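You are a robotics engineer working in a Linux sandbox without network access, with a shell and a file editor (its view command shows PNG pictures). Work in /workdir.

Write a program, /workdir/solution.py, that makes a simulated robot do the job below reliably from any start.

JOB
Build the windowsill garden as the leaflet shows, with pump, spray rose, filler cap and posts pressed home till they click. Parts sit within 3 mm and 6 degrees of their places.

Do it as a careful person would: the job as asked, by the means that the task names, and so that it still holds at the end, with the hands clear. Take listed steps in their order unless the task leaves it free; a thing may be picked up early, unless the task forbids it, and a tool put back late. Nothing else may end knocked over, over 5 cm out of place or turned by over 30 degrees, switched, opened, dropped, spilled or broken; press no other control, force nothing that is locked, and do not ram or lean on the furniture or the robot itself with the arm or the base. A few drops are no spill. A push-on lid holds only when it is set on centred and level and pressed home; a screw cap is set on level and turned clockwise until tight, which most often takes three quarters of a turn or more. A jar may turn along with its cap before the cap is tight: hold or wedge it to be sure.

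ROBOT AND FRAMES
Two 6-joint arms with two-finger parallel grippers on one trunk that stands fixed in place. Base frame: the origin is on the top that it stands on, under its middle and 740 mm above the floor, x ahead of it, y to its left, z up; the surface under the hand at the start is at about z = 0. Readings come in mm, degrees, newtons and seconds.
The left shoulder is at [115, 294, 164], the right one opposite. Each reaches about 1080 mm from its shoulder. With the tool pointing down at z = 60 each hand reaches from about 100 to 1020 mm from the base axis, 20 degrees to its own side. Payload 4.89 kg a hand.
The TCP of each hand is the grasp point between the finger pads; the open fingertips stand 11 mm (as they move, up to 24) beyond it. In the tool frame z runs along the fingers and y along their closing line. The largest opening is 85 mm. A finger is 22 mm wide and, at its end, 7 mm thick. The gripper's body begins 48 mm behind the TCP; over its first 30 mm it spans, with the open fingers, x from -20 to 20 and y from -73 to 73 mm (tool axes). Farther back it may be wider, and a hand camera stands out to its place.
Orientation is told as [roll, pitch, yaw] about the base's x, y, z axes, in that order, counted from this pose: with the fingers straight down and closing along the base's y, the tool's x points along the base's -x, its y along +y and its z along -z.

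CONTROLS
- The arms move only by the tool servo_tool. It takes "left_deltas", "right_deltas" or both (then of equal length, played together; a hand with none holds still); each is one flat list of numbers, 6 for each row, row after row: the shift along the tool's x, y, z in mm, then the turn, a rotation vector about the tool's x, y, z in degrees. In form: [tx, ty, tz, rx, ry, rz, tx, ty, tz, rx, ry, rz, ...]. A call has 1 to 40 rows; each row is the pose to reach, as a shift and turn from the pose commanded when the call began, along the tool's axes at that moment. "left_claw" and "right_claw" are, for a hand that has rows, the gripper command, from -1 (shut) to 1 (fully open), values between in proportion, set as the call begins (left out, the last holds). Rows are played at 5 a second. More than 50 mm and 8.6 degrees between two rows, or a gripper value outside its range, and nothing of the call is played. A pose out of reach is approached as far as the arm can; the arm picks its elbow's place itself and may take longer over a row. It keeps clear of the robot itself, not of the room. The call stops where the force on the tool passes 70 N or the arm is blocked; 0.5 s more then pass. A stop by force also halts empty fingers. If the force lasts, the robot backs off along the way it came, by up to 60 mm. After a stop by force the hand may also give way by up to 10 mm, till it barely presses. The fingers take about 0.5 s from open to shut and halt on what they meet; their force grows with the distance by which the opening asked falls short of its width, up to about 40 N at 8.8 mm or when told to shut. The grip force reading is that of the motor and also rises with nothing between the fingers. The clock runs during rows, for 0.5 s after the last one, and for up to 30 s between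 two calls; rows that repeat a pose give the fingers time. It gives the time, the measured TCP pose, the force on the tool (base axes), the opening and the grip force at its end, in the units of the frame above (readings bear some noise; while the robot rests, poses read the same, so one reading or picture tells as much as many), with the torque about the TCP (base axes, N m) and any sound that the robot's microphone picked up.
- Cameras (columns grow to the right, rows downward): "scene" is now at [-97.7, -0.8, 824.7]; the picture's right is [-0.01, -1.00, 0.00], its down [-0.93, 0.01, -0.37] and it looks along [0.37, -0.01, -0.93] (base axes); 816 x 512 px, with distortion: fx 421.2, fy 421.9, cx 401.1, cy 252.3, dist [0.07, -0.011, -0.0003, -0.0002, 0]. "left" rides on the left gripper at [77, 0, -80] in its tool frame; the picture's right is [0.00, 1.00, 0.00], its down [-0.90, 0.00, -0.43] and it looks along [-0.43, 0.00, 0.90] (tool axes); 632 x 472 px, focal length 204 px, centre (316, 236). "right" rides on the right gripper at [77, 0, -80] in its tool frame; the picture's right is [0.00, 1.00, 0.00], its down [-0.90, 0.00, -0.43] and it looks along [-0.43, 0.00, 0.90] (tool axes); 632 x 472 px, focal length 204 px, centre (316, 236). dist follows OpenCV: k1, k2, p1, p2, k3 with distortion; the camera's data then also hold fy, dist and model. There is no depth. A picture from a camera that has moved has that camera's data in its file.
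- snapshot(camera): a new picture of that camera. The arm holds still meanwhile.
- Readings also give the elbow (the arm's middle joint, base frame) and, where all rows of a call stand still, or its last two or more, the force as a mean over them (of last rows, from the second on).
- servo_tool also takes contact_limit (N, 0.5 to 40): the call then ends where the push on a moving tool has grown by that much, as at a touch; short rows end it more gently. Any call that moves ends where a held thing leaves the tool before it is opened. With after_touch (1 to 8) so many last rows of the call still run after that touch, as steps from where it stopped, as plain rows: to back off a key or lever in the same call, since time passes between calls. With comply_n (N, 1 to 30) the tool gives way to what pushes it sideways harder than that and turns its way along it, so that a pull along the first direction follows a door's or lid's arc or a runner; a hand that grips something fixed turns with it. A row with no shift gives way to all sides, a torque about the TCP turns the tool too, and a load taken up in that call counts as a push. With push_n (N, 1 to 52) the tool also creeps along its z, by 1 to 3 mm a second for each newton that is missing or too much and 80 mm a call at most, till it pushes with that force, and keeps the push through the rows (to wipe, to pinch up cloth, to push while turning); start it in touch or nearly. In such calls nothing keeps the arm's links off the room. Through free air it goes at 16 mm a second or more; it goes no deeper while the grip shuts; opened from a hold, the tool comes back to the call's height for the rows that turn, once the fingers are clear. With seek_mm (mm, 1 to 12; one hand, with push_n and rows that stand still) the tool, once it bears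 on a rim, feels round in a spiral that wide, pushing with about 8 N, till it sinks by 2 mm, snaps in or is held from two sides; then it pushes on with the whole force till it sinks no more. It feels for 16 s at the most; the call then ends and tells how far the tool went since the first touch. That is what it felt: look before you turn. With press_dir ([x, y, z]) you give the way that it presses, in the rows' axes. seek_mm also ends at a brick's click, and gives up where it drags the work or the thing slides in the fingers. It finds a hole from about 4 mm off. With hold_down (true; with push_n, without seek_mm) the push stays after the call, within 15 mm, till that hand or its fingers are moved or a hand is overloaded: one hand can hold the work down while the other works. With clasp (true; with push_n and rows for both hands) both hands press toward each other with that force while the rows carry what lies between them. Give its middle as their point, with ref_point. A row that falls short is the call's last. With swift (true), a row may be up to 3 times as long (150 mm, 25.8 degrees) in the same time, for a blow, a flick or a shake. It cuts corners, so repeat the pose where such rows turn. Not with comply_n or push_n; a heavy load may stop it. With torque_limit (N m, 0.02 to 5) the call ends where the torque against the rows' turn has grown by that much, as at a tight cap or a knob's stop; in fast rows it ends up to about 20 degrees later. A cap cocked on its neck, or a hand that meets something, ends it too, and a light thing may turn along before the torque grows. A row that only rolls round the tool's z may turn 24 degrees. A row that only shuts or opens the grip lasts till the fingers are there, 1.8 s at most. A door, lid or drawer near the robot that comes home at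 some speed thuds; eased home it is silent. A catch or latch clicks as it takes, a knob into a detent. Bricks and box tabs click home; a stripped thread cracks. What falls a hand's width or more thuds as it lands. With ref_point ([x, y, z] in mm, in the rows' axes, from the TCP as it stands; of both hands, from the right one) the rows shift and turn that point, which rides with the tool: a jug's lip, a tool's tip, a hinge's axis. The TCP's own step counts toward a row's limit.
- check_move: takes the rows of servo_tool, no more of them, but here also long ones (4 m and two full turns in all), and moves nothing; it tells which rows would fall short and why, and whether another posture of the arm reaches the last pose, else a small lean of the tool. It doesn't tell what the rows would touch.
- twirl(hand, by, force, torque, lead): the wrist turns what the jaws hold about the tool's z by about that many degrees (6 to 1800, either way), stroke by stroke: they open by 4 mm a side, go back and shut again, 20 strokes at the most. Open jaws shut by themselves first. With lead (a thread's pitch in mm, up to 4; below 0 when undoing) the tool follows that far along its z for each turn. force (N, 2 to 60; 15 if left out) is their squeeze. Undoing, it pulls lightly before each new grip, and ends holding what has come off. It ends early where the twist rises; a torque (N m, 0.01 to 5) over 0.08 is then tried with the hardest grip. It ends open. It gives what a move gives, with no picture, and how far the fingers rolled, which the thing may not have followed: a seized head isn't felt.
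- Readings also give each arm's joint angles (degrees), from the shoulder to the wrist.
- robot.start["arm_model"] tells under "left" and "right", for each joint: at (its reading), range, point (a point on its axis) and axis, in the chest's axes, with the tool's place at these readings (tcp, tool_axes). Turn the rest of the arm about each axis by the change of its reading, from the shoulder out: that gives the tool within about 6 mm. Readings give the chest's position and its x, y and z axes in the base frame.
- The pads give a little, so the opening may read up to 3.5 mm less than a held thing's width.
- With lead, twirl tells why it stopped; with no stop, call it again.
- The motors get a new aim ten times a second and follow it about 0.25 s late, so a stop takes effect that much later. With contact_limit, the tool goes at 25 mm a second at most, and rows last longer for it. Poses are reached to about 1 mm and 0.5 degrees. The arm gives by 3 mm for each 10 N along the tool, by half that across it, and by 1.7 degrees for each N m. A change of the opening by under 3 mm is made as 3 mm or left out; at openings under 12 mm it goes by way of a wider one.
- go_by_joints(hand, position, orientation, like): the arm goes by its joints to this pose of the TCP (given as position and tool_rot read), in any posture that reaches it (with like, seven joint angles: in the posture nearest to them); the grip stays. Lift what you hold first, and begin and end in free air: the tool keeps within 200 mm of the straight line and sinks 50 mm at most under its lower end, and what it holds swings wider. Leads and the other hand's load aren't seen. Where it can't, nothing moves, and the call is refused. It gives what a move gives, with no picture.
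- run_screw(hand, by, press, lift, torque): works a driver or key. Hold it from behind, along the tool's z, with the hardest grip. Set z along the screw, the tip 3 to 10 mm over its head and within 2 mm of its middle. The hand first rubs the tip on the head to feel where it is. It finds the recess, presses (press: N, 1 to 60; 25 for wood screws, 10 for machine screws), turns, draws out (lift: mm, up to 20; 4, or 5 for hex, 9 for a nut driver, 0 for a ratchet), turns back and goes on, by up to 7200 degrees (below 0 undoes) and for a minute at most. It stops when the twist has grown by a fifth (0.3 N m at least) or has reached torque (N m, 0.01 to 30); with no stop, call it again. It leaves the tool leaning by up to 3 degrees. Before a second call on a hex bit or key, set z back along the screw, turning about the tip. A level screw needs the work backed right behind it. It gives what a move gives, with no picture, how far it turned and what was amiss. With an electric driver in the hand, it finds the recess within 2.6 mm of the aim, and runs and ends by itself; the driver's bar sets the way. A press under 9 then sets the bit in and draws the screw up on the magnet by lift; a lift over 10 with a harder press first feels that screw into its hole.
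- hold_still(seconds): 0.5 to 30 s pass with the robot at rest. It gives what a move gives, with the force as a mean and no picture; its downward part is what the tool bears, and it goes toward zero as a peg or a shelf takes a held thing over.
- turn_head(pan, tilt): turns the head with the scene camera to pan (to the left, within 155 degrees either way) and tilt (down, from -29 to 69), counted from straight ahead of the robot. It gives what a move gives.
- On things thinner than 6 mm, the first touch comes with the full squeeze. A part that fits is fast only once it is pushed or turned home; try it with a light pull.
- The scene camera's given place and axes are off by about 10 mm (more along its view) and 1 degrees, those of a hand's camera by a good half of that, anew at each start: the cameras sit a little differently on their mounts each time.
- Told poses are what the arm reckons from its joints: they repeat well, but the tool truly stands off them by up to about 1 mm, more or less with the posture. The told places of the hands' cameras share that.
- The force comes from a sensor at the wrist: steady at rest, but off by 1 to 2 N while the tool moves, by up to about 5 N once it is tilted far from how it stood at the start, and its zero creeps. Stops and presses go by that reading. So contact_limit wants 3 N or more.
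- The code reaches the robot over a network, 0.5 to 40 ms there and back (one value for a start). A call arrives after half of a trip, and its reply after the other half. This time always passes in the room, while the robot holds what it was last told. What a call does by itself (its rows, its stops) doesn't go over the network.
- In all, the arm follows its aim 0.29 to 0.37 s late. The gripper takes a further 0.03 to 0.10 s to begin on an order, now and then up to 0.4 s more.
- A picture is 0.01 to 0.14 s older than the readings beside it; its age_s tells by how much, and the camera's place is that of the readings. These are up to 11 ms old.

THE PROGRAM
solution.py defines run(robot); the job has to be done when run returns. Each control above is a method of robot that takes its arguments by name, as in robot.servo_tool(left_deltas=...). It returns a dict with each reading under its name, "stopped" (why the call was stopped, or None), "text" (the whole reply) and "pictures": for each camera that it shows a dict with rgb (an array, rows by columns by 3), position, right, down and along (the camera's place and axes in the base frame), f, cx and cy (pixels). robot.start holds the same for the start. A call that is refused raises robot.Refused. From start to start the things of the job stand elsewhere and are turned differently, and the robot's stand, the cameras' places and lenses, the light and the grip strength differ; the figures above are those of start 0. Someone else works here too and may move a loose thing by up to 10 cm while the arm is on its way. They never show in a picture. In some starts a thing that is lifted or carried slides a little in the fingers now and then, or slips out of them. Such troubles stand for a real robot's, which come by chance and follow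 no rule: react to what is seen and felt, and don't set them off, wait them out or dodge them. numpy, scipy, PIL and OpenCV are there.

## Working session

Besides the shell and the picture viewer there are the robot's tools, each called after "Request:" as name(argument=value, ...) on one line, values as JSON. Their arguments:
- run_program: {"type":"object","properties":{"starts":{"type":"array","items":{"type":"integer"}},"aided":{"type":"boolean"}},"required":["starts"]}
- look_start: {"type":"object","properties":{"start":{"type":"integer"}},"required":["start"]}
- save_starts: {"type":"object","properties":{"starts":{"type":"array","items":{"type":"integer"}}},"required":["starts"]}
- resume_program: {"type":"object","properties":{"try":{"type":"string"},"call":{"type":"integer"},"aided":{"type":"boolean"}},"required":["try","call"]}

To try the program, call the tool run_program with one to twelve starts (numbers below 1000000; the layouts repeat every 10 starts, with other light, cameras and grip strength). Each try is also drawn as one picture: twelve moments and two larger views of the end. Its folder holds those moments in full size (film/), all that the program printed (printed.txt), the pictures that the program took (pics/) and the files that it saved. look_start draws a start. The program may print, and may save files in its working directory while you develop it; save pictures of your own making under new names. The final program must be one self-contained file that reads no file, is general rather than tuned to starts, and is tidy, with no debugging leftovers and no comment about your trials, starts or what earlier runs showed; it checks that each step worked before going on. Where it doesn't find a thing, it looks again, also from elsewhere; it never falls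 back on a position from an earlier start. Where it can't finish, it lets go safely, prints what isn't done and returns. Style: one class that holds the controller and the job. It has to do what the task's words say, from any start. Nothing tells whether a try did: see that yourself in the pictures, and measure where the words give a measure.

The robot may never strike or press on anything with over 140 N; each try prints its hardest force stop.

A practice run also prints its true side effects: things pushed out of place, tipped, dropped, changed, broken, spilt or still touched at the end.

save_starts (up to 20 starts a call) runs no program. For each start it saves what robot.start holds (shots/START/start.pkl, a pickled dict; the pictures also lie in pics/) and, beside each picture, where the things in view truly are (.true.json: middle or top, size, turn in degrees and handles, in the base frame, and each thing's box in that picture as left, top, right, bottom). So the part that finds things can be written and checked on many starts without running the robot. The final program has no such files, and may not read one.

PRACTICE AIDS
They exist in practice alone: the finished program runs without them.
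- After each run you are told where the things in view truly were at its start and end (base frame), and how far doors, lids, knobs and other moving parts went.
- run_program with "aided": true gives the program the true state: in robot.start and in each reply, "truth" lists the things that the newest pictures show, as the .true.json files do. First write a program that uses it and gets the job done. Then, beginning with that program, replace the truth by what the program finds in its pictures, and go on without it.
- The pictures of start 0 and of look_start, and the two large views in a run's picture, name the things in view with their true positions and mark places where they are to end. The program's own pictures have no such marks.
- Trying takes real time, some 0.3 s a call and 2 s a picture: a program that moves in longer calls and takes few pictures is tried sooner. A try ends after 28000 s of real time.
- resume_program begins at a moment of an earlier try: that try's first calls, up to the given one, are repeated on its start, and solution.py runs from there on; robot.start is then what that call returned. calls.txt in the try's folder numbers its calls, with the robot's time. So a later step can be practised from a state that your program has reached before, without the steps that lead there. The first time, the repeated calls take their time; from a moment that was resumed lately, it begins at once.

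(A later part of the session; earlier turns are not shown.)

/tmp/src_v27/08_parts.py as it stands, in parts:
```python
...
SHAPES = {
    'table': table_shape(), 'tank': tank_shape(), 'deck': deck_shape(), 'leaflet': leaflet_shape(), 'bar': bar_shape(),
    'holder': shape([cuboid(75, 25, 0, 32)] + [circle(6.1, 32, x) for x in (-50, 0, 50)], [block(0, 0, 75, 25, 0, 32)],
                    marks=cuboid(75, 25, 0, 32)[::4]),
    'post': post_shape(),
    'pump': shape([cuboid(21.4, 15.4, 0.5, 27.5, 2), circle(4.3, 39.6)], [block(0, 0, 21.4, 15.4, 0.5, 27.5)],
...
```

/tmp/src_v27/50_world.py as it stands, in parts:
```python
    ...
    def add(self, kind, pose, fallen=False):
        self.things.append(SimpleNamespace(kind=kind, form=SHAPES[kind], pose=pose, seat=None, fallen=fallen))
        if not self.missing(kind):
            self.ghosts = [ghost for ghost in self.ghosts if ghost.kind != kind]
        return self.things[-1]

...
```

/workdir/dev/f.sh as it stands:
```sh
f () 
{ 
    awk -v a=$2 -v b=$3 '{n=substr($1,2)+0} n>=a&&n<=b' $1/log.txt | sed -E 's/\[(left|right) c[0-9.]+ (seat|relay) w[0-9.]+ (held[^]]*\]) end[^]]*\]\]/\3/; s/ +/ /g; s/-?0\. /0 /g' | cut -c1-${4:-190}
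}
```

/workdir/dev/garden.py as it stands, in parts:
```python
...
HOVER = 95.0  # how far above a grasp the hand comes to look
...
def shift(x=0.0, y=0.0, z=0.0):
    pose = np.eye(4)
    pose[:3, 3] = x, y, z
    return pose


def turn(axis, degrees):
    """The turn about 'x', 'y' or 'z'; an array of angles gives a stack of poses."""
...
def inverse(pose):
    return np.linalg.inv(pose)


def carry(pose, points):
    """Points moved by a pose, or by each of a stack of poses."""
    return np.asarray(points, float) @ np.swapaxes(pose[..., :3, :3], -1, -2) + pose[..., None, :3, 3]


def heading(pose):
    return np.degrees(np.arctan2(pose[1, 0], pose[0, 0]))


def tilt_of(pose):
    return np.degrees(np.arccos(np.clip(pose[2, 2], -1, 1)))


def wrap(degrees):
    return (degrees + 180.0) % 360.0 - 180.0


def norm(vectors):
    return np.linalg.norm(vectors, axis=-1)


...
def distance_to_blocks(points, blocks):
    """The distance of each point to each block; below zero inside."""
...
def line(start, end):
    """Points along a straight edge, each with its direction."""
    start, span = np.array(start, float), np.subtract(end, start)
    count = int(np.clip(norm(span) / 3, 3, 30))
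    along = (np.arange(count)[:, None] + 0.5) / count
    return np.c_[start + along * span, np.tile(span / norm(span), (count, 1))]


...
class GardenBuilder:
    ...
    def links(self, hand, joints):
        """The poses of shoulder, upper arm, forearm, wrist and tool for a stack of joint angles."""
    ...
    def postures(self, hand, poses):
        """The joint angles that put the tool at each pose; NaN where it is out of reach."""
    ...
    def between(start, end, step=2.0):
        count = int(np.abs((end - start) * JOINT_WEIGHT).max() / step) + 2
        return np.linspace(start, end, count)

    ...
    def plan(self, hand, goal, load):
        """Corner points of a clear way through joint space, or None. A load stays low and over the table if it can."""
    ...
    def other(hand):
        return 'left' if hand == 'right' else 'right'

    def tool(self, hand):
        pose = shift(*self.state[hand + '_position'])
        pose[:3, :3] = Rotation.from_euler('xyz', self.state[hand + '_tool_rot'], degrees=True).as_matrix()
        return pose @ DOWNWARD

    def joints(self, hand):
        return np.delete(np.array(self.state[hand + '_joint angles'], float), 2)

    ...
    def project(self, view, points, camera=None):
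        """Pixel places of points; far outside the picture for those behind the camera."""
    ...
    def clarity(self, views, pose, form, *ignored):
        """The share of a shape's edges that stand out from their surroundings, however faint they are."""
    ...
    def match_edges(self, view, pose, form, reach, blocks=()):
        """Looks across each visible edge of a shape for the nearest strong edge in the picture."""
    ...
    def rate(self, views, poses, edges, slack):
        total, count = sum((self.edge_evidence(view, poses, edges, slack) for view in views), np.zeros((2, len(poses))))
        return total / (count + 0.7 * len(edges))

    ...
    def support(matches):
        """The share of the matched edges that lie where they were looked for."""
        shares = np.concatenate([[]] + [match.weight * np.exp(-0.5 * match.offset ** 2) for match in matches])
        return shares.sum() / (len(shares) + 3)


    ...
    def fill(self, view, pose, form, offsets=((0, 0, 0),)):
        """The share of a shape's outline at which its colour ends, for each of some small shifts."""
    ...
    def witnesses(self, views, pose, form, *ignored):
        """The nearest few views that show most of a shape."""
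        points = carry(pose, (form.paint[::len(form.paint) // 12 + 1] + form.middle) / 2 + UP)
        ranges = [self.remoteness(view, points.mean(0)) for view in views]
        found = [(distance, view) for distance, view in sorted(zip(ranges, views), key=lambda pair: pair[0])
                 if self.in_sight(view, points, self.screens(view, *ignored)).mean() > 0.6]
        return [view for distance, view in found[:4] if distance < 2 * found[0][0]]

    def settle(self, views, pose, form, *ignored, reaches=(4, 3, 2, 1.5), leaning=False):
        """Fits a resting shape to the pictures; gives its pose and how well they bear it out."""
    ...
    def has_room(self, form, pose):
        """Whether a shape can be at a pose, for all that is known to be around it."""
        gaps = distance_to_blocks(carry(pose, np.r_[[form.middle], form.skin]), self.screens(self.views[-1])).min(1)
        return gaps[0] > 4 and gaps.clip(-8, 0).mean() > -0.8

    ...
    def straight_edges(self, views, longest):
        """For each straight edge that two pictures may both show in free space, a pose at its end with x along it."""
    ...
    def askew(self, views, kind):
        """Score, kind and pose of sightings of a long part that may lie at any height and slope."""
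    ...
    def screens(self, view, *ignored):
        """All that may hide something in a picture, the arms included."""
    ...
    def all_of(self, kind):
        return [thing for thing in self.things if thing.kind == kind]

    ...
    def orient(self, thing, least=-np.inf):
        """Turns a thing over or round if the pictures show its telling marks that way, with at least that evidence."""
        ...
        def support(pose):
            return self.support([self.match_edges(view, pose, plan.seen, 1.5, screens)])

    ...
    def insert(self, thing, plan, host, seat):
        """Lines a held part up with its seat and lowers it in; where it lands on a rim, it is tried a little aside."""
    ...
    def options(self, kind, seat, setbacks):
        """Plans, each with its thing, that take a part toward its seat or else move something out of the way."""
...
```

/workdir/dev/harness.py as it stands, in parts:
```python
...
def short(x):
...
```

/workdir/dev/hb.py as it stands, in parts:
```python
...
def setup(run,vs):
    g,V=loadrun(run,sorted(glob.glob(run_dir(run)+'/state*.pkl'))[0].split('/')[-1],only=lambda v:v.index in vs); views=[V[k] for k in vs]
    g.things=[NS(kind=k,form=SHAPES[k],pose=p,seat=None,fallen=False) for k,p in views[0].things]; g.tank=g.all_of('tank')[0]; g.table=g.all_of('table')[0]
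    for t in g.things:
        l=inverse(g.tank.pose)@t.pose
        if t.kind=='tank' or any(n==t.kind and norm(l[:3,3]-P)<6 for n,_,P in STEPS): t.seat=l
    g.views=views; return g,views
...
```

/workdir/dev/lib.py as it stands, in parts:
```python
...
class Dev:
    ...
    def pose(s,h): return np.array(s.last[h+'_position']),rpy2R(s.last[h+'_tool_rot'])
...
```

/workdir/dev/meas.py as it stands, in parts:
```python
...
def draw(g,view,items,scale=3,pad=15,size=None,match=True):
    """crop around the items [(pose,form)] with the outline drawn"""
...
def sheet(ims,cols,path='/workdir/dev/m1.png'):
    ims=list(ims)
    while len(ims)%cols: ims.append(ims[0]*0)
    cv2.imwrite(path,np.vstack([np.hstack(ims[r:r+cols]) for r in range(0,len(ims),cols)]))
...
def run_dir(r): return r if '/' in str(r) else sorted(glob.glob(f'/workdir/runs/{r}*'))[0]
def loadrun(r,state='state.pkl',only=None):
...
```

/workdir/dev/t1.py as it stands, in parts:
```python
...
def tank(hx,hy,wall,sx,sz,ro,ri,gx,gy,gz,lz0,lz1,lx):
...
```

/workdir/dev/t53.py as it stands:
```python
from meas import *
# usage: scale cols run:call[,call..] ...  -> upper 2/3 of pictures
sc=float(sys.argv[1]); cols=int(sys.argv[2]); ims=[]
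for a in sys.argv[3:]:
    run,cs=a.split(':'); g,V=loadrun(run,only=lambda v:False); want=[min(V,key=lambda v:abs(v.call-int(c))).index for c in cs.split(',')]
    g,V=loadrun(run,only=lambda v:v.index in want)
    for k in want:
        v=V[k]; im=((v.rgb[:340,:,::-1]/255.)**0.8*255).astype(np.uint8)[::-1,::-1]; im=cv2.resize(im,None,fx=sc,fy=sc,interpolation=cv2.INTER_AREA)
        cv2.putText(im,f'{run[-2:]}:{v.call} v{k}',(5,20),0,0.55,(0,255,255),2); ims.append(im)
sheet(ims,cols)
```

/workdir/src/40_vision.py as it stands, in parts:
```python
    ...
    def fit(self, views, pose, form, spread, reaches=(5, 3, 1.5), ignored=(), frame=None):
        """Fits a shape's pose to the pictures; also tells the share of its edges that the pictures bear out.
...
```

View /workdir/runs/027_start91/film.png

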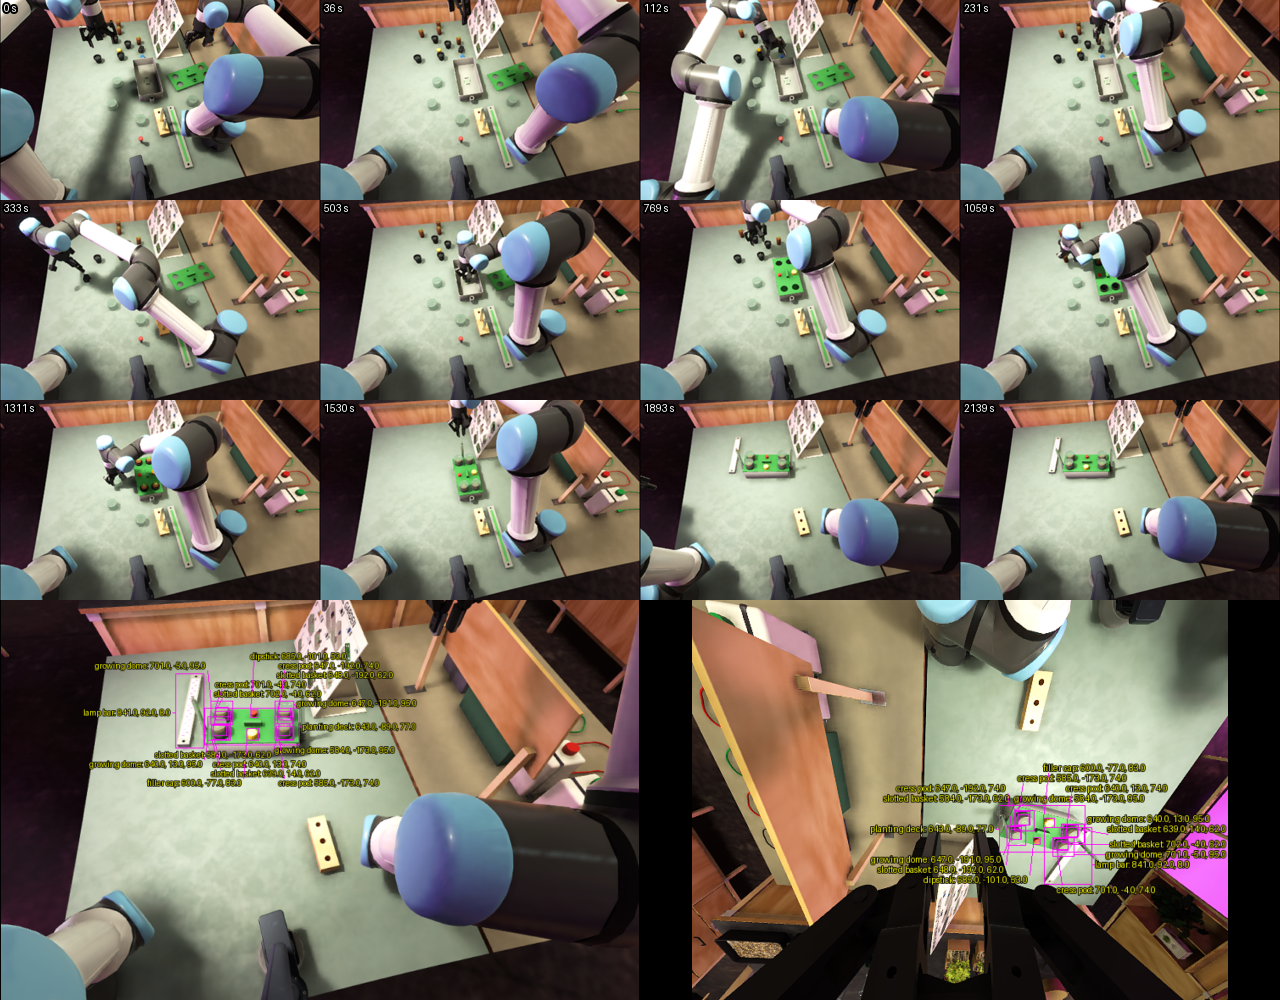

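```bash
cd /workdir/runs; . ../dev/f.sh; f 027_start91 936 985 200 | grep -v look_at; grep -A1 -E '^# (95[5-9]|96[0-9]) ' 027_start91/replies.txt | grep -v '^--' | cut -c1-170 | head -40
```

```text
[936 t1568] play r 3 None {} err [0.41 0.23 6.22] F [-1.12 0.27 15.54] gap 14.1 36.2 
[937 t1569] play r 3 None {} err [0.61 0.53 7.92] F [-1.62 -0.03 20.54] gap 14.1 36.3 
[938 t1571] play r 3 None {} err [ 0.31 -0.37 9.12] F [-3.82 -1.93 23.54] gap 14.1 36.1 snap
[938 t1571] press right 28 160.62 -> None
[940 t1574] play r 3 21.8 {} err [ 0.01 -0.47 0.4 ] F [-1.09 0.34 0.02] gap 22.4 0.0 
[942 t1576] insert <post [ 363.6 -165.3 24.6]> held[ 0.2 0 -138.5 0 0 0 ] <tank [ 516.3 -181.5 0.6]> [ 153. 0 24. 0 0 -150.] -> True
[942 t1576] install post tank (153 0 24.00) -> True
[942 t1576] STEP 19 bar tank (0, 0, 172)
[946 t1592] play l 3 52.0 {} err [-0.83 -0.95 0.41] F [0.16 0.7 0.22] gap 52.8 0.1 
[948 t1593] fit bar (v193) moved [-0.29 -0.57 0 ] [ 0 0 -0.09] sup 0.93
[948 t1593] fit bar (v193) moved [0 0 0.] [ 0 0 -0.] sup 0.93
[948 t1593] confirm <bar [ 133.6 -240.9 0 ]> (v193) -> True
[950 t1599] play l 19 None {'contact_limit': 4} err [ 0.36 -0.93 0.21] F [ 0.54 -0.69 0.2 ] gap 52.8 0.0 
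[952 t1600] fit bar (v193 v194) moved [-0.08 0.09 0 ] [0 0 0.01] sup 0.88
[952 t1600] fit bar (v193 v194) moved [-0.02 0 0 ] [0 0 0.] sup 0.88
[952 t1600] fit bar (v194) moved [-0.3 0.14 0 ] [ 0 0 -0.04] sup 0.81
[952 t1600] fit bar (v194) moved [ 0.39 -0.05 0 ] [0 0 0.03] sup 0.81
[952 t1600] confirm <bar [ 133.5 -240.8 0 ]> (v193 v194) -> True
[954 t1603] play l 3 28 {} err [-0.34 0.27 0.11] F [-0.31 -0.05 0.74] gap 38.0 37.4 
[956 t1604] fit bar (v195) moved [ 0.06 -0.09 0 ] [ 0 0 0.32] sup 0.79
[956 t1604] note_grip <bar [ 133.1 -240.1 0.2]> held[ 35.1 -0.1 -25.9 0 0 0.3] v195 -> None
[958 t1607] play l 7 None {} err [ 0.86 0.37 -1.29] F [ 0.43 0.57 -6.42] gap 38.0 37.0 
[958 t1607] take <bar [ 133.1 -240.1 0.2]> held[ 35.1 -0.1 -25.9 0 0 0.3] -> True
[960 t1619] carry_to <bar [ 133.1 -240.1 0.2]> held[ 35.1 -0.1 -25.9 0 0 0.3] -> True
[962 t1620] check_grip v196 [0.29 0.88]
[962 t1620] NOTE slid [ 0.8 -0.6 -3.4] 5.3
[964 t1625] play l 33 None {'contact_limit': 4} err [ 0.12 -0.05 52.03] F [-0.16 0.82 0.14] gap 38.0 37.5 : the force on the tool changed by as much as 
[965 t1626] lower left [813.38 81.65 26.07 43.84 169.49 -2.22] 8 -> 46.03
[965 t1626] set_down <bar [844.2 63.8 79.9]> held[ 34.4 -0.6 -29.3 0.1 5.1 -1. ] -> False
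[966 t1629] carry_to <bar [844.2 63.8 79.9]> held[ 34.4 -0.6 -29.3 0.1 5.1 -1. ] -> False
[967 t1631] play l 7 None {} err [0.94 3.45 1.33] F [ 2.24 11.02 3.34] gap 40.5 38.8 
[967 t1631] carry_to <bar [844.2 63.8 79.9]> held[ 34.4 -0.6 -29.3 0.1 5.1 -1. ] -> True
[969 t1632] check_grip v197 [0.15 0.15]
[971 t1635] play l 34 None {'contact_limit': 4} err [ 0.14 -0.15 86.93] F [-1.55 -9.87 -3.94] gap 40.5 38.7 the force on the tool changed by as much as w 
[972 t1636] play l 3 None {} err [ 0.13 -1.49 -1.07] F [-1.95 -9.87 -2.84] gap 40.5 38.5 
[972 t1636] lower left [808.56 66.45 26.07 6.14 174.77 -0.54] 8 -> 80.83
[973 t1638] play l 2 None {} err [ 0.13 -1.39 -1.07] F [-1.92 -9.91 -2.36] gap 40.5 39.1 
[974 t1639] play l 3 46.0 {} err [ 0.13 -1.39 -1.17] F [ -2. -10.11 -1.6 ] gap 46.4 0.1 
[975 t1640] play l 4 None {} err [-0.07 -1.19 -1.67] F [-2.25 -9.47 -1.54] gap 46.4 0.1 
[976 t1642] play l 5 None {} err [ 0.03 -1.19 -1.27] F [-2.35 -9.97 -2.04] gap 46.4 0.1 
[976 t1642] lose <bar [846.1 63.1 0 ]> -> None
[976 t1642] set_down <bar [846.1 63.1 0 ]> held[ 34.4 -0.6 -29.3 0.1 5.1 -1. ] True -> True
[976 t1642] put_back <bar [846.1 63.1 0 ]> held[ 34.4 -0.6 -29.3 0.1 5.1 -1. ] -> None
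[978 t1647] play l 7 None {} err [ 0.57 -1.67 -1.15] F [-1.95 -9.77 -0.34] gap 46.4 0.0 
[984 t1661] play l 19 None {} err [ 0.4 -2.81 1.58] F [-0.34 0.41 0.62] gap 46.4 0.0 
[985 t1666] play r 21 None {} err [-0.13 1.24 1.15] F [-0.52 0.17 -0.36] gap 22.4 0.1 
# 955 hold_still {'seconds': 0.5} 
 time: 1603.6
# 957 servo_tool {'left_deltas': (4, [-0.0209, -0.0419, -11.9999, -0.0, -0.0, -0.0])} 
 time: 1605.1
# 958 servo_tool {'left_deltas': (7, [0.2177, -0.0554, -82.8936, -0.2003, 0.0993, -0.381])} 
 time: 1607.1
# 959 servo_tool {'left_deltas': (40, [422.913, -573.2469, -105.3672, 7.5931, 6.0128, -170.6769])} 
 time: 1616.3
# 960 servo_tool {'left_deltas': (11, [-230.2866, -166.5896, 83.8665, 2.8207, -5.8521, 16.2164])} 
 time: 1619.2
# 961 hold_still {'seconds': 0.5} 
 time: 1620.2
# 963 servo_tool {'left_deltas': (3, [1.2347, -0.9021, 0.0022, 0.1105, -5.23, -1.4941])} 
 time: 1621.7
# 964 servo_tool {'contact_limit': 4, 'left_deltas': (33, [7.7878, 0.2675, 86.7814, -0.0, -0.0, -0.0])} 
 time: 1624.7
# 965 servo_tool {'left_deltas': (3, [0.1994, 0.0153, 2.1909, -0.0, 0.0, -0.0])} 
 time: 1625.9
# 966 servo_tool {'left_deltas': (13, [-8.2476, -0.6327, -90.6233, -0.0, 0.0, -0.0])} 
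 time: 1629.2
# 967 servo_tool {'left_deltas': (7, [1.7939, -15.1969, 51.9389, -2.4596, -0.0538, -24.7833])} 
 time: 1631.3
# 968 hold_still {'seconds': 0.5} 
 time: 1632.3
```

```bash
cd /workdir/runs; . ../dev/f.sh; f 027_start94 993 1075 150 | grep -vE 'find_small|fit |play' | head -40; cd ../dev; OMP_NUM_THREADS=1 python3 t53.py 1 2 027_start94:1006,1010,1020,1026
```

```text
[994 t1693] insert <post [ 99.4 -152.4 5.8]> held[ 0.3 -0.2 -138.5 0 0 0 ] <tank [305.8 89.3 -0.4]> [153. 0 24. 0 0 180.] -> RAISED
[994 t1693] lose <post [203.7 -25. 0 ]> -> None
[996 t1695] recover right -> None
[999 t1698] look_at [203.7 -25. 74. ] 300 -> v204
[1002 t1705] look_at [203.7 -25. 74. ] 300 -> v205
[1002 t1705] confirm <holder [ 137.5 -125. 0 ]> (v204) 0.60 -> True
[1002 t1705] NOTE found post [ 96. -154. -30.] tilt0
[1002 t1705] hunt (post) True -> None
[1002 t1705] seek post -> None
[1006 t1713] confirm <post [ 98.2 -152.4 -109. ]> (v206) -> True
[1008 t1720] lower right [ 98.18 -152.41 76.24 137.79 115.82 0 ] 5 -> -3.74
[1008 t1720] press right 0 71.24 -> None
[1011 t1725] push_on right <post [ 98.2 -152.4 -109. ]> 0 [-22.2 33.3 0 ] -> -3.74
[1011 t1725] lose <post [ 98.2 -152.4 -109. ]> -> None
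[1011 t1725] drag <post [ 98.2 -152.4 -109. ]> -> None
[1014 t1728] look_at [ 98.2 -152.4 40 ] 300 -> v207
[1017 t1735] look_at [ 98.2 -152.4 40 ] 300 -> v208
[1017 t1735] confirm <holder [ 137.2 -124.4 0 ]> (v207) 0.60 -> True
[1017 t1735] in_seats (v207 v208) post -> ()
[1020 t1745] look_at [ 76.5 -303.6 75. ] 313.00 -> v209
[1020 t1745] in_seats (v207 v208 v209) post -> ()
[1024 t1760] look_at [ 98.2 -152.4 40 ] 313.00 -> v210
[1024 t1760] in_seats (v207 v208 v209 v210) post -> ()
[1024 t1760] leaning (v207 v208 v209 v210) post [ 98.2 -152.4 40 ] -> ((0.59 post [ -937.32 -1132.54 110.63 -6.37 26.43 100.75]) (0.24 post [ 281.54 -
[1029 t1781] look_at [ -924.6 -1105.6 178.4] 313.00 -> v211
[1029 t1781] in_seats (v207 v208 v209 v210 v211) post -> ()
[1033 t1800] look_at [ 98.2 -152.4 40 ] 313.00 -> v212
[1033 t1800] in_seats (v207 v208 v209 v210 v211 v212) post -> ()
[1033 t1800] leaning (v207 v208 v209 v210 v211 v212) post [ 98.2 -152.4 40 ] -> ((0.21 post [ -89.12 -293.24 28.91 26.87 -102.71 -110.78]) (0.24 post 
[1037 t1817] look_at [ 23.4 -258.3 26.6] 313.00 -> v213
[1037 t1817] in_seats (v207 v208 v209 v210 v211 v212) post -> ()
[1040 t1825] look_at [ 98.2 -152.4 40 ] 313.00 -> v214
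[1040 t1825] in_seats (v207 v208 v209 v210 v211 v212) post -> ()
[1040 t1825] leaning (v207 v208 v209 v210 v211 v212) post [ 98.2 -152.4 40 ] -> ((0.41 post [-11.37 412.63 172.48 -98.51 21.98 66.42]) (0.50 post [-14
[1044 t1843] look_at [250.1 45.5 128.5] 313.00 -> v215
[1044 t1843] in_seats (v207 v208 v209 v210 v211 v212) post -> ()
[1048 t1861] look_at [428.9 202. 74. ] 313.00 -> v216
[1048 t1861] in_seats (v207 v208 v209 v210 v211 v212) post -> ()
[1051 t1871] look_at [422.8 203.3 142. ] 313.00 -> v217
[1051 t1871] in_seats (v207 v208 v209 v210 v211 v212) post -> ((0.86 post [ 407.49 204.17 23.9 0 0 -131.57]))
```

View /workdir/dev/m1.png

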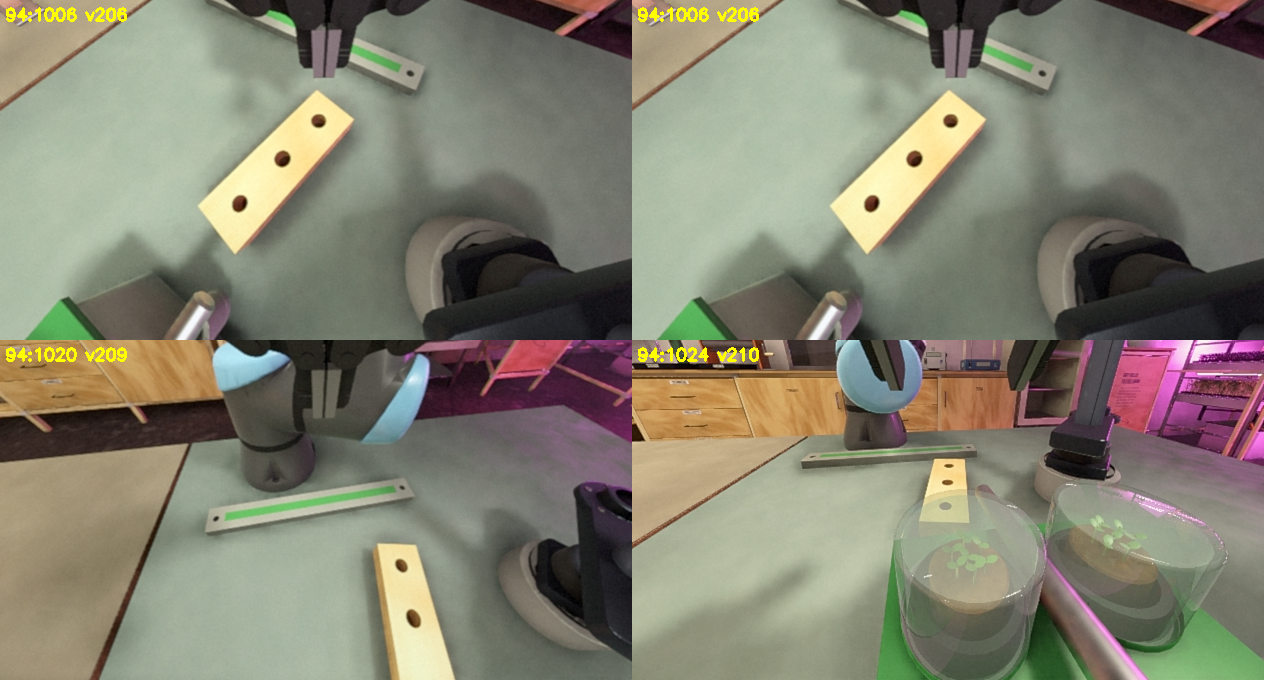

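```bash
cd /workdir/dev; export OMP_NUM_THREADS=1; cat t55.py; python3 t53.py 1 2 027_start94:999,1002,1044,1048; cd ../runs;  . ../dev/f.sh; f 027_start94 984 994 170 | grep -v 'fit '
```

```text
from hb import *
ims=[]; n=int(sys.argv[1])
for a in sys.argv[2:]:
    run,v0=a.split(':'); run=[r for r in RUNS+['024_start63'] if r.endswith(run)][0]; v0=int(v0)
    kind,vs,fall=[h for h in hunts(run) if v0 in h[1]][0]; g,views=setup(run,vs[vs.index(v0):][:n]); f=SHAPES[kind]; t=time.time()
    S=[(s,'A',q) for s,k,q in g.askew(views,kind)]+[(s,'S',q) for s,k,q in (g.sightings(views,kind,g.landing_places(),f.stances) if kind=='post' else [])]
    S=sorted(S,key=lambda o:-o[0])
    print(a,kind,*[f"{k}{s:.2f}{carry(q,[f.middle])[0].round().astype(int)}t{tilt_of(q):.0f}w{len(g.witnesses(views,q,f))}" for s,k,q in S[:4]],f'{time.time()-t:.0f}s')
    if S:
        th=g.add(kind,S[0][2],True)
        if kind in TELLING: g.orient(th)
        W=g.witnesses(views,th.pose,f,th) or views
        try: im=draw(g,W[0],[(th.pose,f)],size=(260,260),pad=10); cv2.putText(im,f"{a} {S[0][0]:.2f}",(3,15),0,0.5,(0,255,255),2); ims.append(im)
        except Exception: pass
sheet(ims,5)
[985 t1682] confirm <post [ 98.7 -153.1 5. ]> (v200 v201) -> True
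[987 t1685] play r 3 3.8 {} err [ 0.06 -0.11 0.82] F [-0.14 -0.3 0.74] gap 14.1 37.8 
[989 t1686] note_grip <post [ 99.4 -152.4 5.8]> held[ 0.3 -0.2 -138.5 0 0 0 ] v202 -> None
[991 t1689] take <post [ 99.4 -152.4 5.8]> held[ 0.3 -0.2 -138.5 0 0 0 ] -> True
[992 t1692] carry_to <post [ 99.4 -152.4 5.8]> held[ 0.3 -0.2 -138.5 0 0 0 ] -> True
[994 t1693] insert <post [ 99.4 -152.4 5.8]> held[ 0.3 -0.2 -138.5 0 0 0 ] <tank [305.8 89.3 -0.4]> [153. 0 24. 0 0 180.] -> RAISED
[994 t1693] lose <post [203.7 -25. 0 ]> -> None
```

View /workdir/dev/m1.png

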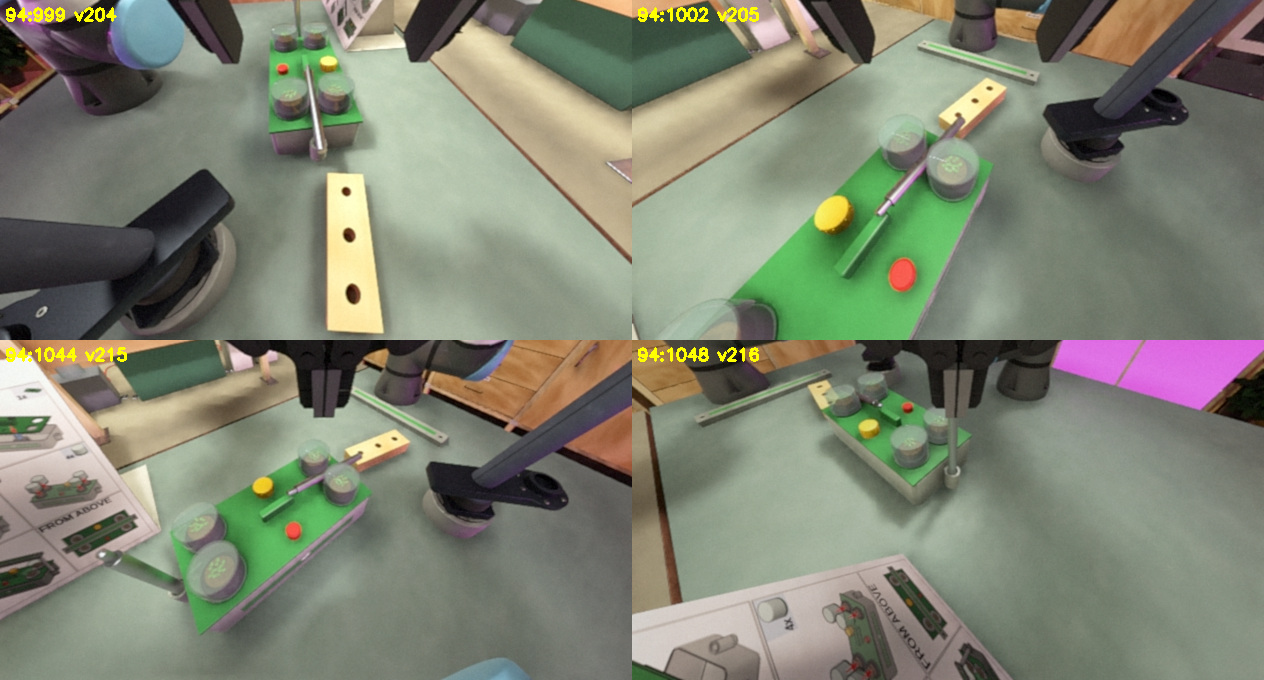

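```bash
cd /workdir/dev; export OMP_NUM_THREADS=1; cat > t60.py <<'E'
from hb import *
run=sys.argv[1]; kind=sys.argv[2]; f=SHAPES[kind]; ims=[]
for a in sys.argv[3:]:
    g,views=setup(run,list(map(int,a.split(',')))); t=time.time()
    S=sorted([(s,q) for s,k,q in g.askew(views,kind)],key=lambda o:-o[0])
    print(a,*[f"{s:.2f}{carry(inverse(g.tank.pose)@q,[f.middle])[0].round().astype(int)}t{tilt_of(q):.0f}w{len(g.witnesses(views,q,f))}" for s,q in S[:4]],f'{time.time()-t:.0f}s')
    if S:
        th=g.add(kind,S[0][1],True); g.orient(th); W=g.witnesses(views,th.pose,f,th) or views; ims.append(draw(g,W[0],[(th.pose,f)],size=(260,260),pad=10))
        O=g.options(kind,g.tank.pose@shift(153,0,24),0); import harness; print('  ',carry(inverse(g.tank.pose)@th.pose,[[0,0,0],[0,0,164]]).round(),[(harness.short(p),t.kind) for p,t in O])
sheet(ims,len(ims))
E
timeout 500 python3 t60.py 027_start94 post 204,205 204,205,215 204,205,207,208
```

```text
204,205 0.24[136 -20 210]t122w2 0.20[162 -27 107]t44w1 0.18[ 38  -2 123]t76w1 0.17[ 87 -14 242]t58w1 2s
   [[ 74. -22. 250.]
 [212. -19. 162.]] [('[right c14.5 seat w13.8 held[111.1  -0.  -73.9  53.2 -42.9 -91.6] end[204. -25.  24.]]', 'post')]
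204,205,215 0.31[355  -6  54]t96w2 0.28[-55  71  59]t94w0 0.27[-2 66 66]t87w0 0.20[ 84   1 104]t75w3 2s
   [[347. -79.  62.]
 [365.  83.  45.]] [('[left c18.1 seat w13.8 held[ -79.7   -0.  -109.8   -3.8   43.7   -9.4] end[204. -25.  24.]]', 'post')]
204,205,207,208 0.33[109   2  84]t84w2 0.27[112   1  86]t109w2 0.24[150 500  56]t112w3 0.23[288  44  13]t89w1 2s
   [[183.   0.  75.]
 [ 20.   4.  93.]] [('[right c16.8 seat w13.8 held[ -84.7    0.  -106.6   43.7   24.7  114.8] end[204. -25.  24.]]', 'post')]
```

```bash
cd /workdir/dev; export OMP_NUM_THREADS=1; cat > t61.py <<'E'
from hb import *
g,views=setup('027_start94',[204,205,215,207,208]); f=SHAPES['post']
q=g.tank.pose@shift(188,0,134)@turn('y',-99)
D=g.all_of('dome')
q,s=g.settle(views[:3],q,f,*D,reaches=(5,4,3,2,1.5),leaning=True); print(s,carry(inverse(g.tank.pose)@q,[[0,0,0],[0,0,164]]).round(1),g.has_room(f,q),len(g.witnesses(views,q,f)))
for v in views: print(v.index,round(g.support([g.match_edges(v,q,f,1.5,g.screens(v))]),2),round(g.clarity([v],q,f),2),g.fill(v,q,f).round(2),round(g.rate([v],q[None],f.marks,2)[0],2))
for vs in ([0,1],[0,1,2],[0,1,3,4]):
    E=g.straight_edges([views[k] for k in vs],148); l=inverse(q)@E
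    ok=(norm(l[:,:2,3])<14)&(abs(l[:,2,0])>0.98); print(len(E),l[ok][:,:3,3].round().tolist())
ims=[]
for v in views[:3]:
    ends=cv2.createLineSegmentDetector().detect(np.uint8(16*np.sqrt(np.float32(v.rgb[...,0]))))[0].reshape(-1,2,2)
    c=g.project(v,carry(q,[f.middle]))[0].astype(int); lo=c-70; im=cv2.resize(v.rgb[lo[1]:lo[1]+140,lo[0]:lo[0]+140,::-1],None,fx=3,fy=3,interpolation=cv2.INTER_CUBIC)
    for a,b in ends:
        if norm(a-b)>12: cv2.line(im,tuple(((a-lo+.5)*3).astype(int)),tuple(((b-lo+.5)*3).astype(int)),(0,255,255),1)
    ims.append(im)
sheet(ims,3)
E
timeout 500 python3 t61.py
```

```text
0.2167275650472989 [[256.2  -7.2 151.7]
 [ 97.3  -0.3 111.5]] True 3
204 0.51 0.42 [0.09] 0.16
205 0.37 0.35 [0.01] 0.09
215 0.29 0.32 [0.01] 0.04
207 0.1 0.16 [0.03] 0.03
208 0.36 0.28 [0.15] -0.01
138 [[2.0, -10.0, 202.0]]
386 [[2.0, -10.0, 202.0]]
512 [[2.0, -10.0, 202.0]]
```

View /workdir/dev/m1.png

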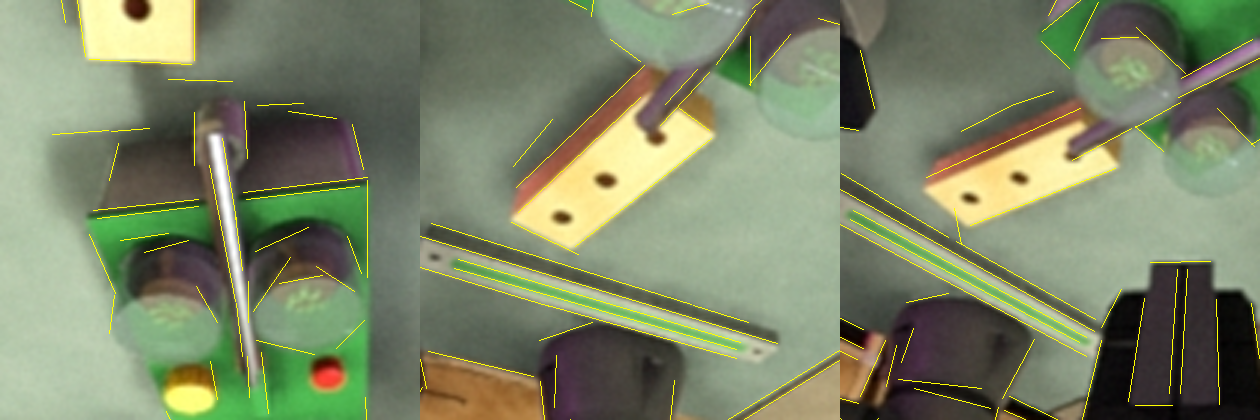

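```bash
cd /workdir/dev; export OMP_NUM_THREADS=1; cat > t61.py <<'E'
from hb import *
g,views=setup('027_start94',[204,205,215,207,208,206,210,212,214]); f=SHAPES['post']
best=[]
for x,z,a in product((180,190),(124,130,136),(-95,-100)):
    q=g.tank.pose@shift(x,0,z)@turn('y',a); best.append(g.fit(views[:3],q,f,(5,5,5,10,10,10),(4,3,2,1.5),(),shift(*carry(q,[f.middle])[0])))
q,s=max(best,key=lambda o:o[1]); print(s,carry(inverse(g.tank.pose)@q,[[0,0,0],[0,0,164]]).round(1),g.has_room(f,q),len(g.witnesses(views,q,f)))
np.save('post94.npy',q)
for v in views: print(v.index,round(g.support([g.match_edges(v,q,f,1.5,g.screens(v))]),2),round(g.clarity([v],q,f),2),g.fill(v,q,f).round(2),round(g.rate([v],q[None],f.marks,2)[0],2))
for vs in ([0,1],[0,1,2],[0,1,3,4]):
    E=g.straight_edges([views[k] for k in vs],148); l=inverse(q)@E
    ok=(norm(l[:,:2,3])<14)&(abs(l[:,2,0])>0.98); print(len(E),l[ok][:,:3,3].round().tolist())
P=q@[shift(z=w) for w in range(-110,111)]; r=g.rate(views[:3],P,f.ends,1); print(r[105:116].round(2),r.argmax()-110,r.max())
E
timeout 500 python3 t61.py
```

```text
0.48139627988654726 [[181.8  -2.3 130.4]
 [ 20.8   0.1  99.2]] True 3
204 0.56 0.44 [0.18] 0.2
205 0.45 0.48 [0.11] 0.11
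215 0.42 0.42 [0.09] 0.14
207 0.18 0.2 [0.15] 0.05
208 0.0 0.0 [0.] 0.0
206 0.0 0.0 [0.] 0.0
210 0.2 0.24 [0.05] 0.05
212 0.27 0.21 [0.1] 0.12
214 0.4 0.32 [0.04] 0.18
138 [[2.0, -5.0, 204.0], [-2.0, -7.0, 125.0]]
386 [[2.0, -5.0, 204.0], [-2.0, -7.0, 125.0]]
512 [[2.0, -5.0, 204.0], [-2.0, -7.0, 125.0]]
[0.02 0.01 0.01 0.03 0.09 0.12 0.14 0.12 0.1  0.1  0.05] 1 0.13813813813813813
```

```bash
cd /workdir/dev; export OMP_NUM_THREADS=1; python3 brief.py 027_start90 027_start92 027_start93 027_start95 | sed -E 's/ +/ /g; s/ hunt\([a-z]*\) seek//g; s/\.0,/,/g' | grep -E '^==|lose|slid|post:|bar:|pump:|rose:|cap:|=F'; cat > t62.py <<'E'
from meas import *
g,V=loadrun(sys.argv[1],only=lambda v:False); kind=sys.argv[2]; a,b=map(int,sys.argv[3:5])
for v in V:
    T=[t for t in v.truth or [] if t['name'].split()[-1]==kind]
    if a<=v.call<=b and v.tag=='insert' and T:
        tank=[p for k,p in v.things if k=='tank'][0]; t=min(T,key=lambda t:norm(t['centre']-v.tool[:3,3]))
        print(v.index,'true in tank',carry(inverse(tank),[t['centre']])[0].round(1),'tcp',carry(inverse(tank),[v.tool[:3,3]])[0].round(1),'yaw',round(wrap(t['yaw']-heading(tank)),1),'tilt',t['tilt'],'tank',tank[:3,3].round(1),round(heading(tank),1))
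E
python3 t62.py 027_start94 pump 92 300
```

```text
== 027_start90
[83 t216] 0 pump: lose(pump) take(L 26.8r)=False... <found pump [489. 37. 15.] tilt90 true[484, 41, 16.0]t90> lose(pump) take(L 27.5r)=False... <found pump [488. 37. 15.] tilt90 true[484, 41, 16.0]t90> take(L 29.2r) <slid [-0.1 0. -4. ] 0.0> -3.5 lose(pump) take(L 5.8s)=False... <found pump [415. 705. 14.] tilt0 true[415, 706, 20.0]t0> take(L 7.4s) 1.52 SNAP press28(32) | 0,-1 z6
[198 t564] 1 rose: take(R 3.6s) 10.7 11.7 2.27 SNAP press28(13)
[282 t686] 3 cap: take(L 4.9s) 7.19 7.29 7.39 7.39 6.99 7.09 0.99 SNAP press28(21)
[772 t1384] 17 post: lose(post) take(R 3.0s)=False.. <found post [101. -74. 83.] tilt0> take(R 3.6s) 2.31 SNAP press28(18)
[824 t1469] 18 post: take(R 2.3s) 2.74 SNAP press28(26)
[860 t1521] 19 bar: take(R 5.6s) -0.1 ver.88 | -1,-1 z172
== 027_start92
[83 t244] 0 pump: take(L 37.4r)=False take(L 21.9r) 1.32 take(L 4.5s)=RAISED lose(pump) recover... <found pump [361. 606. 14.] tilt0 true[361, 606, 20.0]t0> take(L 5.0s) 1.08 SNAP press28(31) | 0,-0 z6
[174 t443] 1 rose: take(L 3.1s) 0.84 SNAP press28(8)
[244 t547] 3 cap: take(L 4.0s) -0.1 SNAP press28(19)
[634 t1092] 15 dome: take(L 6.6s) 12.5 12.5 7.80 12.0 10.4 7.70 12.4 11.6 11.8 1.10 ver.73=F insert=False take(L 4.0s) <slid [ 0.1 -0.1 -5.9] 0.0> -0.6 ver.75 | 98,-33 z73
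[785 t1293] 17 post: take(R 2.5s) -0.6 SNAP press28(24)
[819 t1338] 18 post: take(R 2.3s) 28.4 26.4 4.53 SNAP press28(12)
[863 t1396] 19 bar: take(R 15.4r) <slid [ 0.5 0.1 -2.7] 2.2> -0.6 take(L 3.5s) -0.5 ver.82 | -0,-1 z172
== 027_start93
[82 t216] 0 pump: take(R 19.4r) 1.02 take(R 3.2s) 1.49 SNAP press28(28) | 0,0 z6
[141 t332] 1 rose: take(R 12.5r) 0.34 take(R 2.8s) 1.56 SNAP press28(7)
[235 t464] 3 cap: take(R 4.1s) 0.28 SNAP press28(24)
[763 t1232] 17 post: take(R 2.4s) 0.65 SNAP press28(18)
[796 t1278] 18 post: take(R 2.0s) 5.02 SNAP press28(15)
[829 t1326] 19 bar: take(L 6.5s) <slid [ 1.8 -0.2 -0.5] 16.2> X -2.6... lose(bar) ver.23=F insert=False.. <found bar [ 469. -268. 16.] tilt0> find_large(bar)=< seek... seek_garden preview=False lose(bar) take(L 5.0s)=False.. <found bar [ 457. -299. 57.] tilt14 true[457, -296, 50.0]t14> find_large(bar)=< seek take(L 5.8s)=False take(L 6.2s)=False take(R 9.8s) -0.0 ver.91 | -1,0 z172
== 027_start95
[83 t217] 0 pump: take(L 30.7r) 0.02 take(L 20.6r) 2.08 take(R 3.6s) 1.36 SNAP press28(23) | 1,-0 z6
[166 t392] 1 rose: take(L 3.4s) 1.60 SNAP press28(8)
[237 t492] 3 cap: take(L 3.9s) 0.58 SNAP press28(25)
[729 t1197] 17 post: lose(post) take(R 2.7s)=False.. <found post [ 152. -141. 81.] tilt0> take(R 3.4s) 0.24 SNAP press28(25)
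[782 t1284] 18 post: take(R 2.3s) 2.70 SNAP press28(19)
[815 t1331] 19 bar: take(R 5.2s) 0.30 ver.88 | 0,-0 z172
37 true in tank [  0.7   0.8 107. ] tcp [  0.4   0.9 120.2] yaw -0.2 tilt 1 tank [306.9  90.1   0. ] -131.8
38 true in tank [ 1.6  0.1 57.3] tcp [ 1.2  0.4 70.4] yaw -0.2 tilt 1 tank [307.   90.2  -0.3] -131.8
39 true in tank [ 0.9  0.8 39.3] tcp [ 0.5  0.3 52.8] yaw -0.2 tilt 1 tank [307.   90.2  -0.3] -131.8
40 true in tank [ 0.9  0.8 38.3] tcp [ 0.4  0.8 51.5] yaw -0.2 tilt 0 tank [307.   90.2  -0.3] -131.8
41 true in tank [ 0.2  0.1 38.3] tcp [-0.1  0.2 51.6] yaw -0.2 tilt 0 tank [307.   90.2  -0.3] -131.8
42 true in tank [ 1.7  1.5 38.3] tcp [ 1.4  1.4 51.9] yaw -0.2 tilt 0 tank [307.   90.2  -0.3] -131.8
43 true in tank [ 0.9  0.8 38.3] tcp [ 0.2  1.3 51.6] yaw -0.2 tilt 0 tank [307.   90.2  -0.3] -131.8
44 true in tank [ 0.8 -0.6 39.3] tcp [ 0.3 -0.1 51.9] yaw -0.2 tilt 0 tank [307.   90.2  -0.3] -131.8
45 true in tank [ 1.7  1.5 38.3] tcp [ 1.3  1.4 51.8] yaw -0.2 tilt 0 tank [307.   90.2  -0.3] -131.8
46 true in tank [ 1.5 -1.3 39.3] tcp [ 0.8 -0.7 52. ] yaw -0.2 tilt 0 tank [307.   90.2  -0.3] -131.8
47 true in tank [-0.5  0.9 39.3] tcp [-1.2  1.2 51.9] yaw -0.2 tilt 0 tank [307.   90.2  -0.3] -131.8
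48 true in tank [ 0.1 -1.3 39.3] tcp [-1.  -1.  52.1] yaw -0.2 tilt 0 tank [307.   90.2  -0.3] -131.8
49 true in tank [ 3.1  1.4 39.3] tcp [ 2.4  0.9 52.1] yaw -0.2 tilt 0 tank [307.   90.2  -0.3] -131.8
50 true in tank [ 2.2 -0.7 38.3] tcp [ 1.9 -0.7 51.5] yaw -0.2 tilt 0 tank [307.   90.2  -0.3] -131.8
51 true in tank [ 0.2  0.1 29.3] tcp [-2.3  0.6 52.2] yaw -0.2 tilt 8 tank [307.   90.2  -0.3] -131.8
52 true in tank [ 5.2  0.6 37.3] tcp [ 2.9  1.1 60.4] yaw -0.2 tilt 8 tank [307.   90.2  -0.3] -131.8
53 true in tank [ 2.4  2.1 38.3] tcp [ 0.1  2.6 60.9] yaw 0.8 tilt 8 tank [307.   90.2  -0.3] -131.8
54 true in tank [ 1.5 -1.3 37.3] tcp [-0.4 -0.7 60.7] yaw -0.2 tilt 8 tank [307.   90.2  -0.3] -131.8
```

```bash
cd /workdir/runs; . ../dev/f.sh; f 027_start93 846 858 190 | grep -v 'fit '; grep -E '^# 85[0-4] ' 027_start93/replies.txt | cut -c1-150; grep -E '^ *85[1-2]\b' 027_start93/calls.txt | cut -c1-300; cd ../dev; export OMP_NUM_THREADS=1; cat > t63.py <<'E'
from meas import *
for run,vi,held,end in(('027_start91',195,None,(844.2,63.8)),('027_start93',None,None,None)):
    g,V=loadrun(run,'state19.pkl',only=lambda v:False); c0=pickle.load(open(run_dir(run)+'/state19.pkl','rb'))['call']
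    k=[v for v in V if v.call>c0 and v.tag=='take'][2].index; a,b=V[k],V[k+1]; h=a.hand; bar=g.all_of('bar')[0]; held=inverse(a.tool)@bar.pose; g.carried=bar
    print(run,[p.pose[:3,3].round(1) for p in g.all_of('post')],b.tool[:3,3].round())
    g.state=dict(g.state); q0=g.postures(h,shift(z=HOVER+(45 if end is None else 0))@a.tool)[0]
    g.state[h+'_joint angles']=list(np.insert(q0,2,0)); g.state[g.other(h)+'_joint angles']=list(np.insert(a.joints[g.other(h)],2,0)); g.state[h+'_finger_gap']=38
    load=np.c_[carry(held,bar.form.skin),np.full(48,2.)]; way=g.plan(h,b.joints[h],load); print(np.round(way))
    Q=np.concatenate([g.between(p,q,0.2) for p,q in zip(way,way[1:])]); P=g.links(h,Q)[-1]@held
    for post in g.all_of('post'):
        pts=carry(post.pose,[[0,0,z] for z in range(100,165,4)]); d=distance_to_blocks(carry(inverse(P),pts),bar.form.blocks).min((1,2)); i=d.argmin()
        print('  min',d.min().round(1),i,len(d),'bar at',P[i][:3,3].round(),'tilt',round(tilt_of(P[i]),1),'pin in bar',carry(inverse(P[i]),pts)[-1].round())
E
python3 t63.py
```

```text
[846 t1358] note_grip <bar [ 118.9 -170.5 -0.6]> held[ 0 -0.1 -25.9 0 0 0 ] v176 -> None
[848 t1362] take <bar [ 118.9 -170.5 -0.6]> held[ 0 -0.1 -25.9 0 0 0 ] -> True
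[849 t1369] play l 34 None {} err [-1.72 -0.56 0.69] F [-8.52 2.19 1.8 ] gap 38.0 45.2 
[849 t1369] carry_to <bar [ 118.9 -170.5 -0.6]> held[ 0 -0.1 -25.9 0 0 0 ] -> True
[851 t1370] check_grip v177 [0.2 0.87]
[851 t1370] NOTE slid [ 1.8 -0.2 -0.5] 16.2
[852 t1372] play l 5 None {'contact_limit': 5} err [ 1.96 0.23 -1.52] F [ 8.41 -2.59 -3.93] gap 38.0 45.2 
[854 t1373] check_grip v178 [0.79 0.79]
[855 t1375] play l 5 None {'contact_limit': 5} err [ 0.46 0.03 -0.02] F [-0.14 0.01 0.39] gap 38.0 44.9 
[857 t1376] check_grip v179 [0.82 0.82]
# 850 hold_still {'seconds': 0.5} 
# 852 servo_tool {'contact_limit': 5, 'left_deltas': (5, [2.9749, 0.7979, -9.9192, -0.1634, -16.2461, 0.5116])} 
# 853 hold_still {'seconds': 0.5} 
851 1370.3 s snapshot
852 1372.2 s servo_tool
027_start91 [array([ 363.6, -165.3,   24.6]), array([ 668.2, -197.8,   24.6])] [815.  82. 109.]
[[  69.   29.   87.  116.   90. -116.]
 [  75.   18.  103.  115.   99.  -98.]
 [  42.   27.   88.  144.  101.    5.]
 [  15.   51.   50.  101.   90.  -16.]]
  min -7.9 147 360 bar at [ 349. -223.  138.] tilt 16.5 pin in bar [-56.  22.  50.]
  min 12.3 243 360 bar at [ 644. -148.  181.] tilt 24.9 pin in bar [ 48. -28.  -9.]
027_start93 [array([ 385.9, -138.2,   23.2]), array([ 692.1, -143.7,   23.2])] [ 537. -141.  228.]
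[[ 71.  17.  98. 115.  90. -24.]
 [ 39.  33.  64.  97.  90.  38.]]
  min 2.0 121 163 bar at [ 432. -181.  189.] tilt 0.5 pin in bar [-60.  20.  -2.]
  min 14.2 156 163 bar at [ 523. -149.  201.] tilt 0.6 pin in bar [168.  18. -14.]
```

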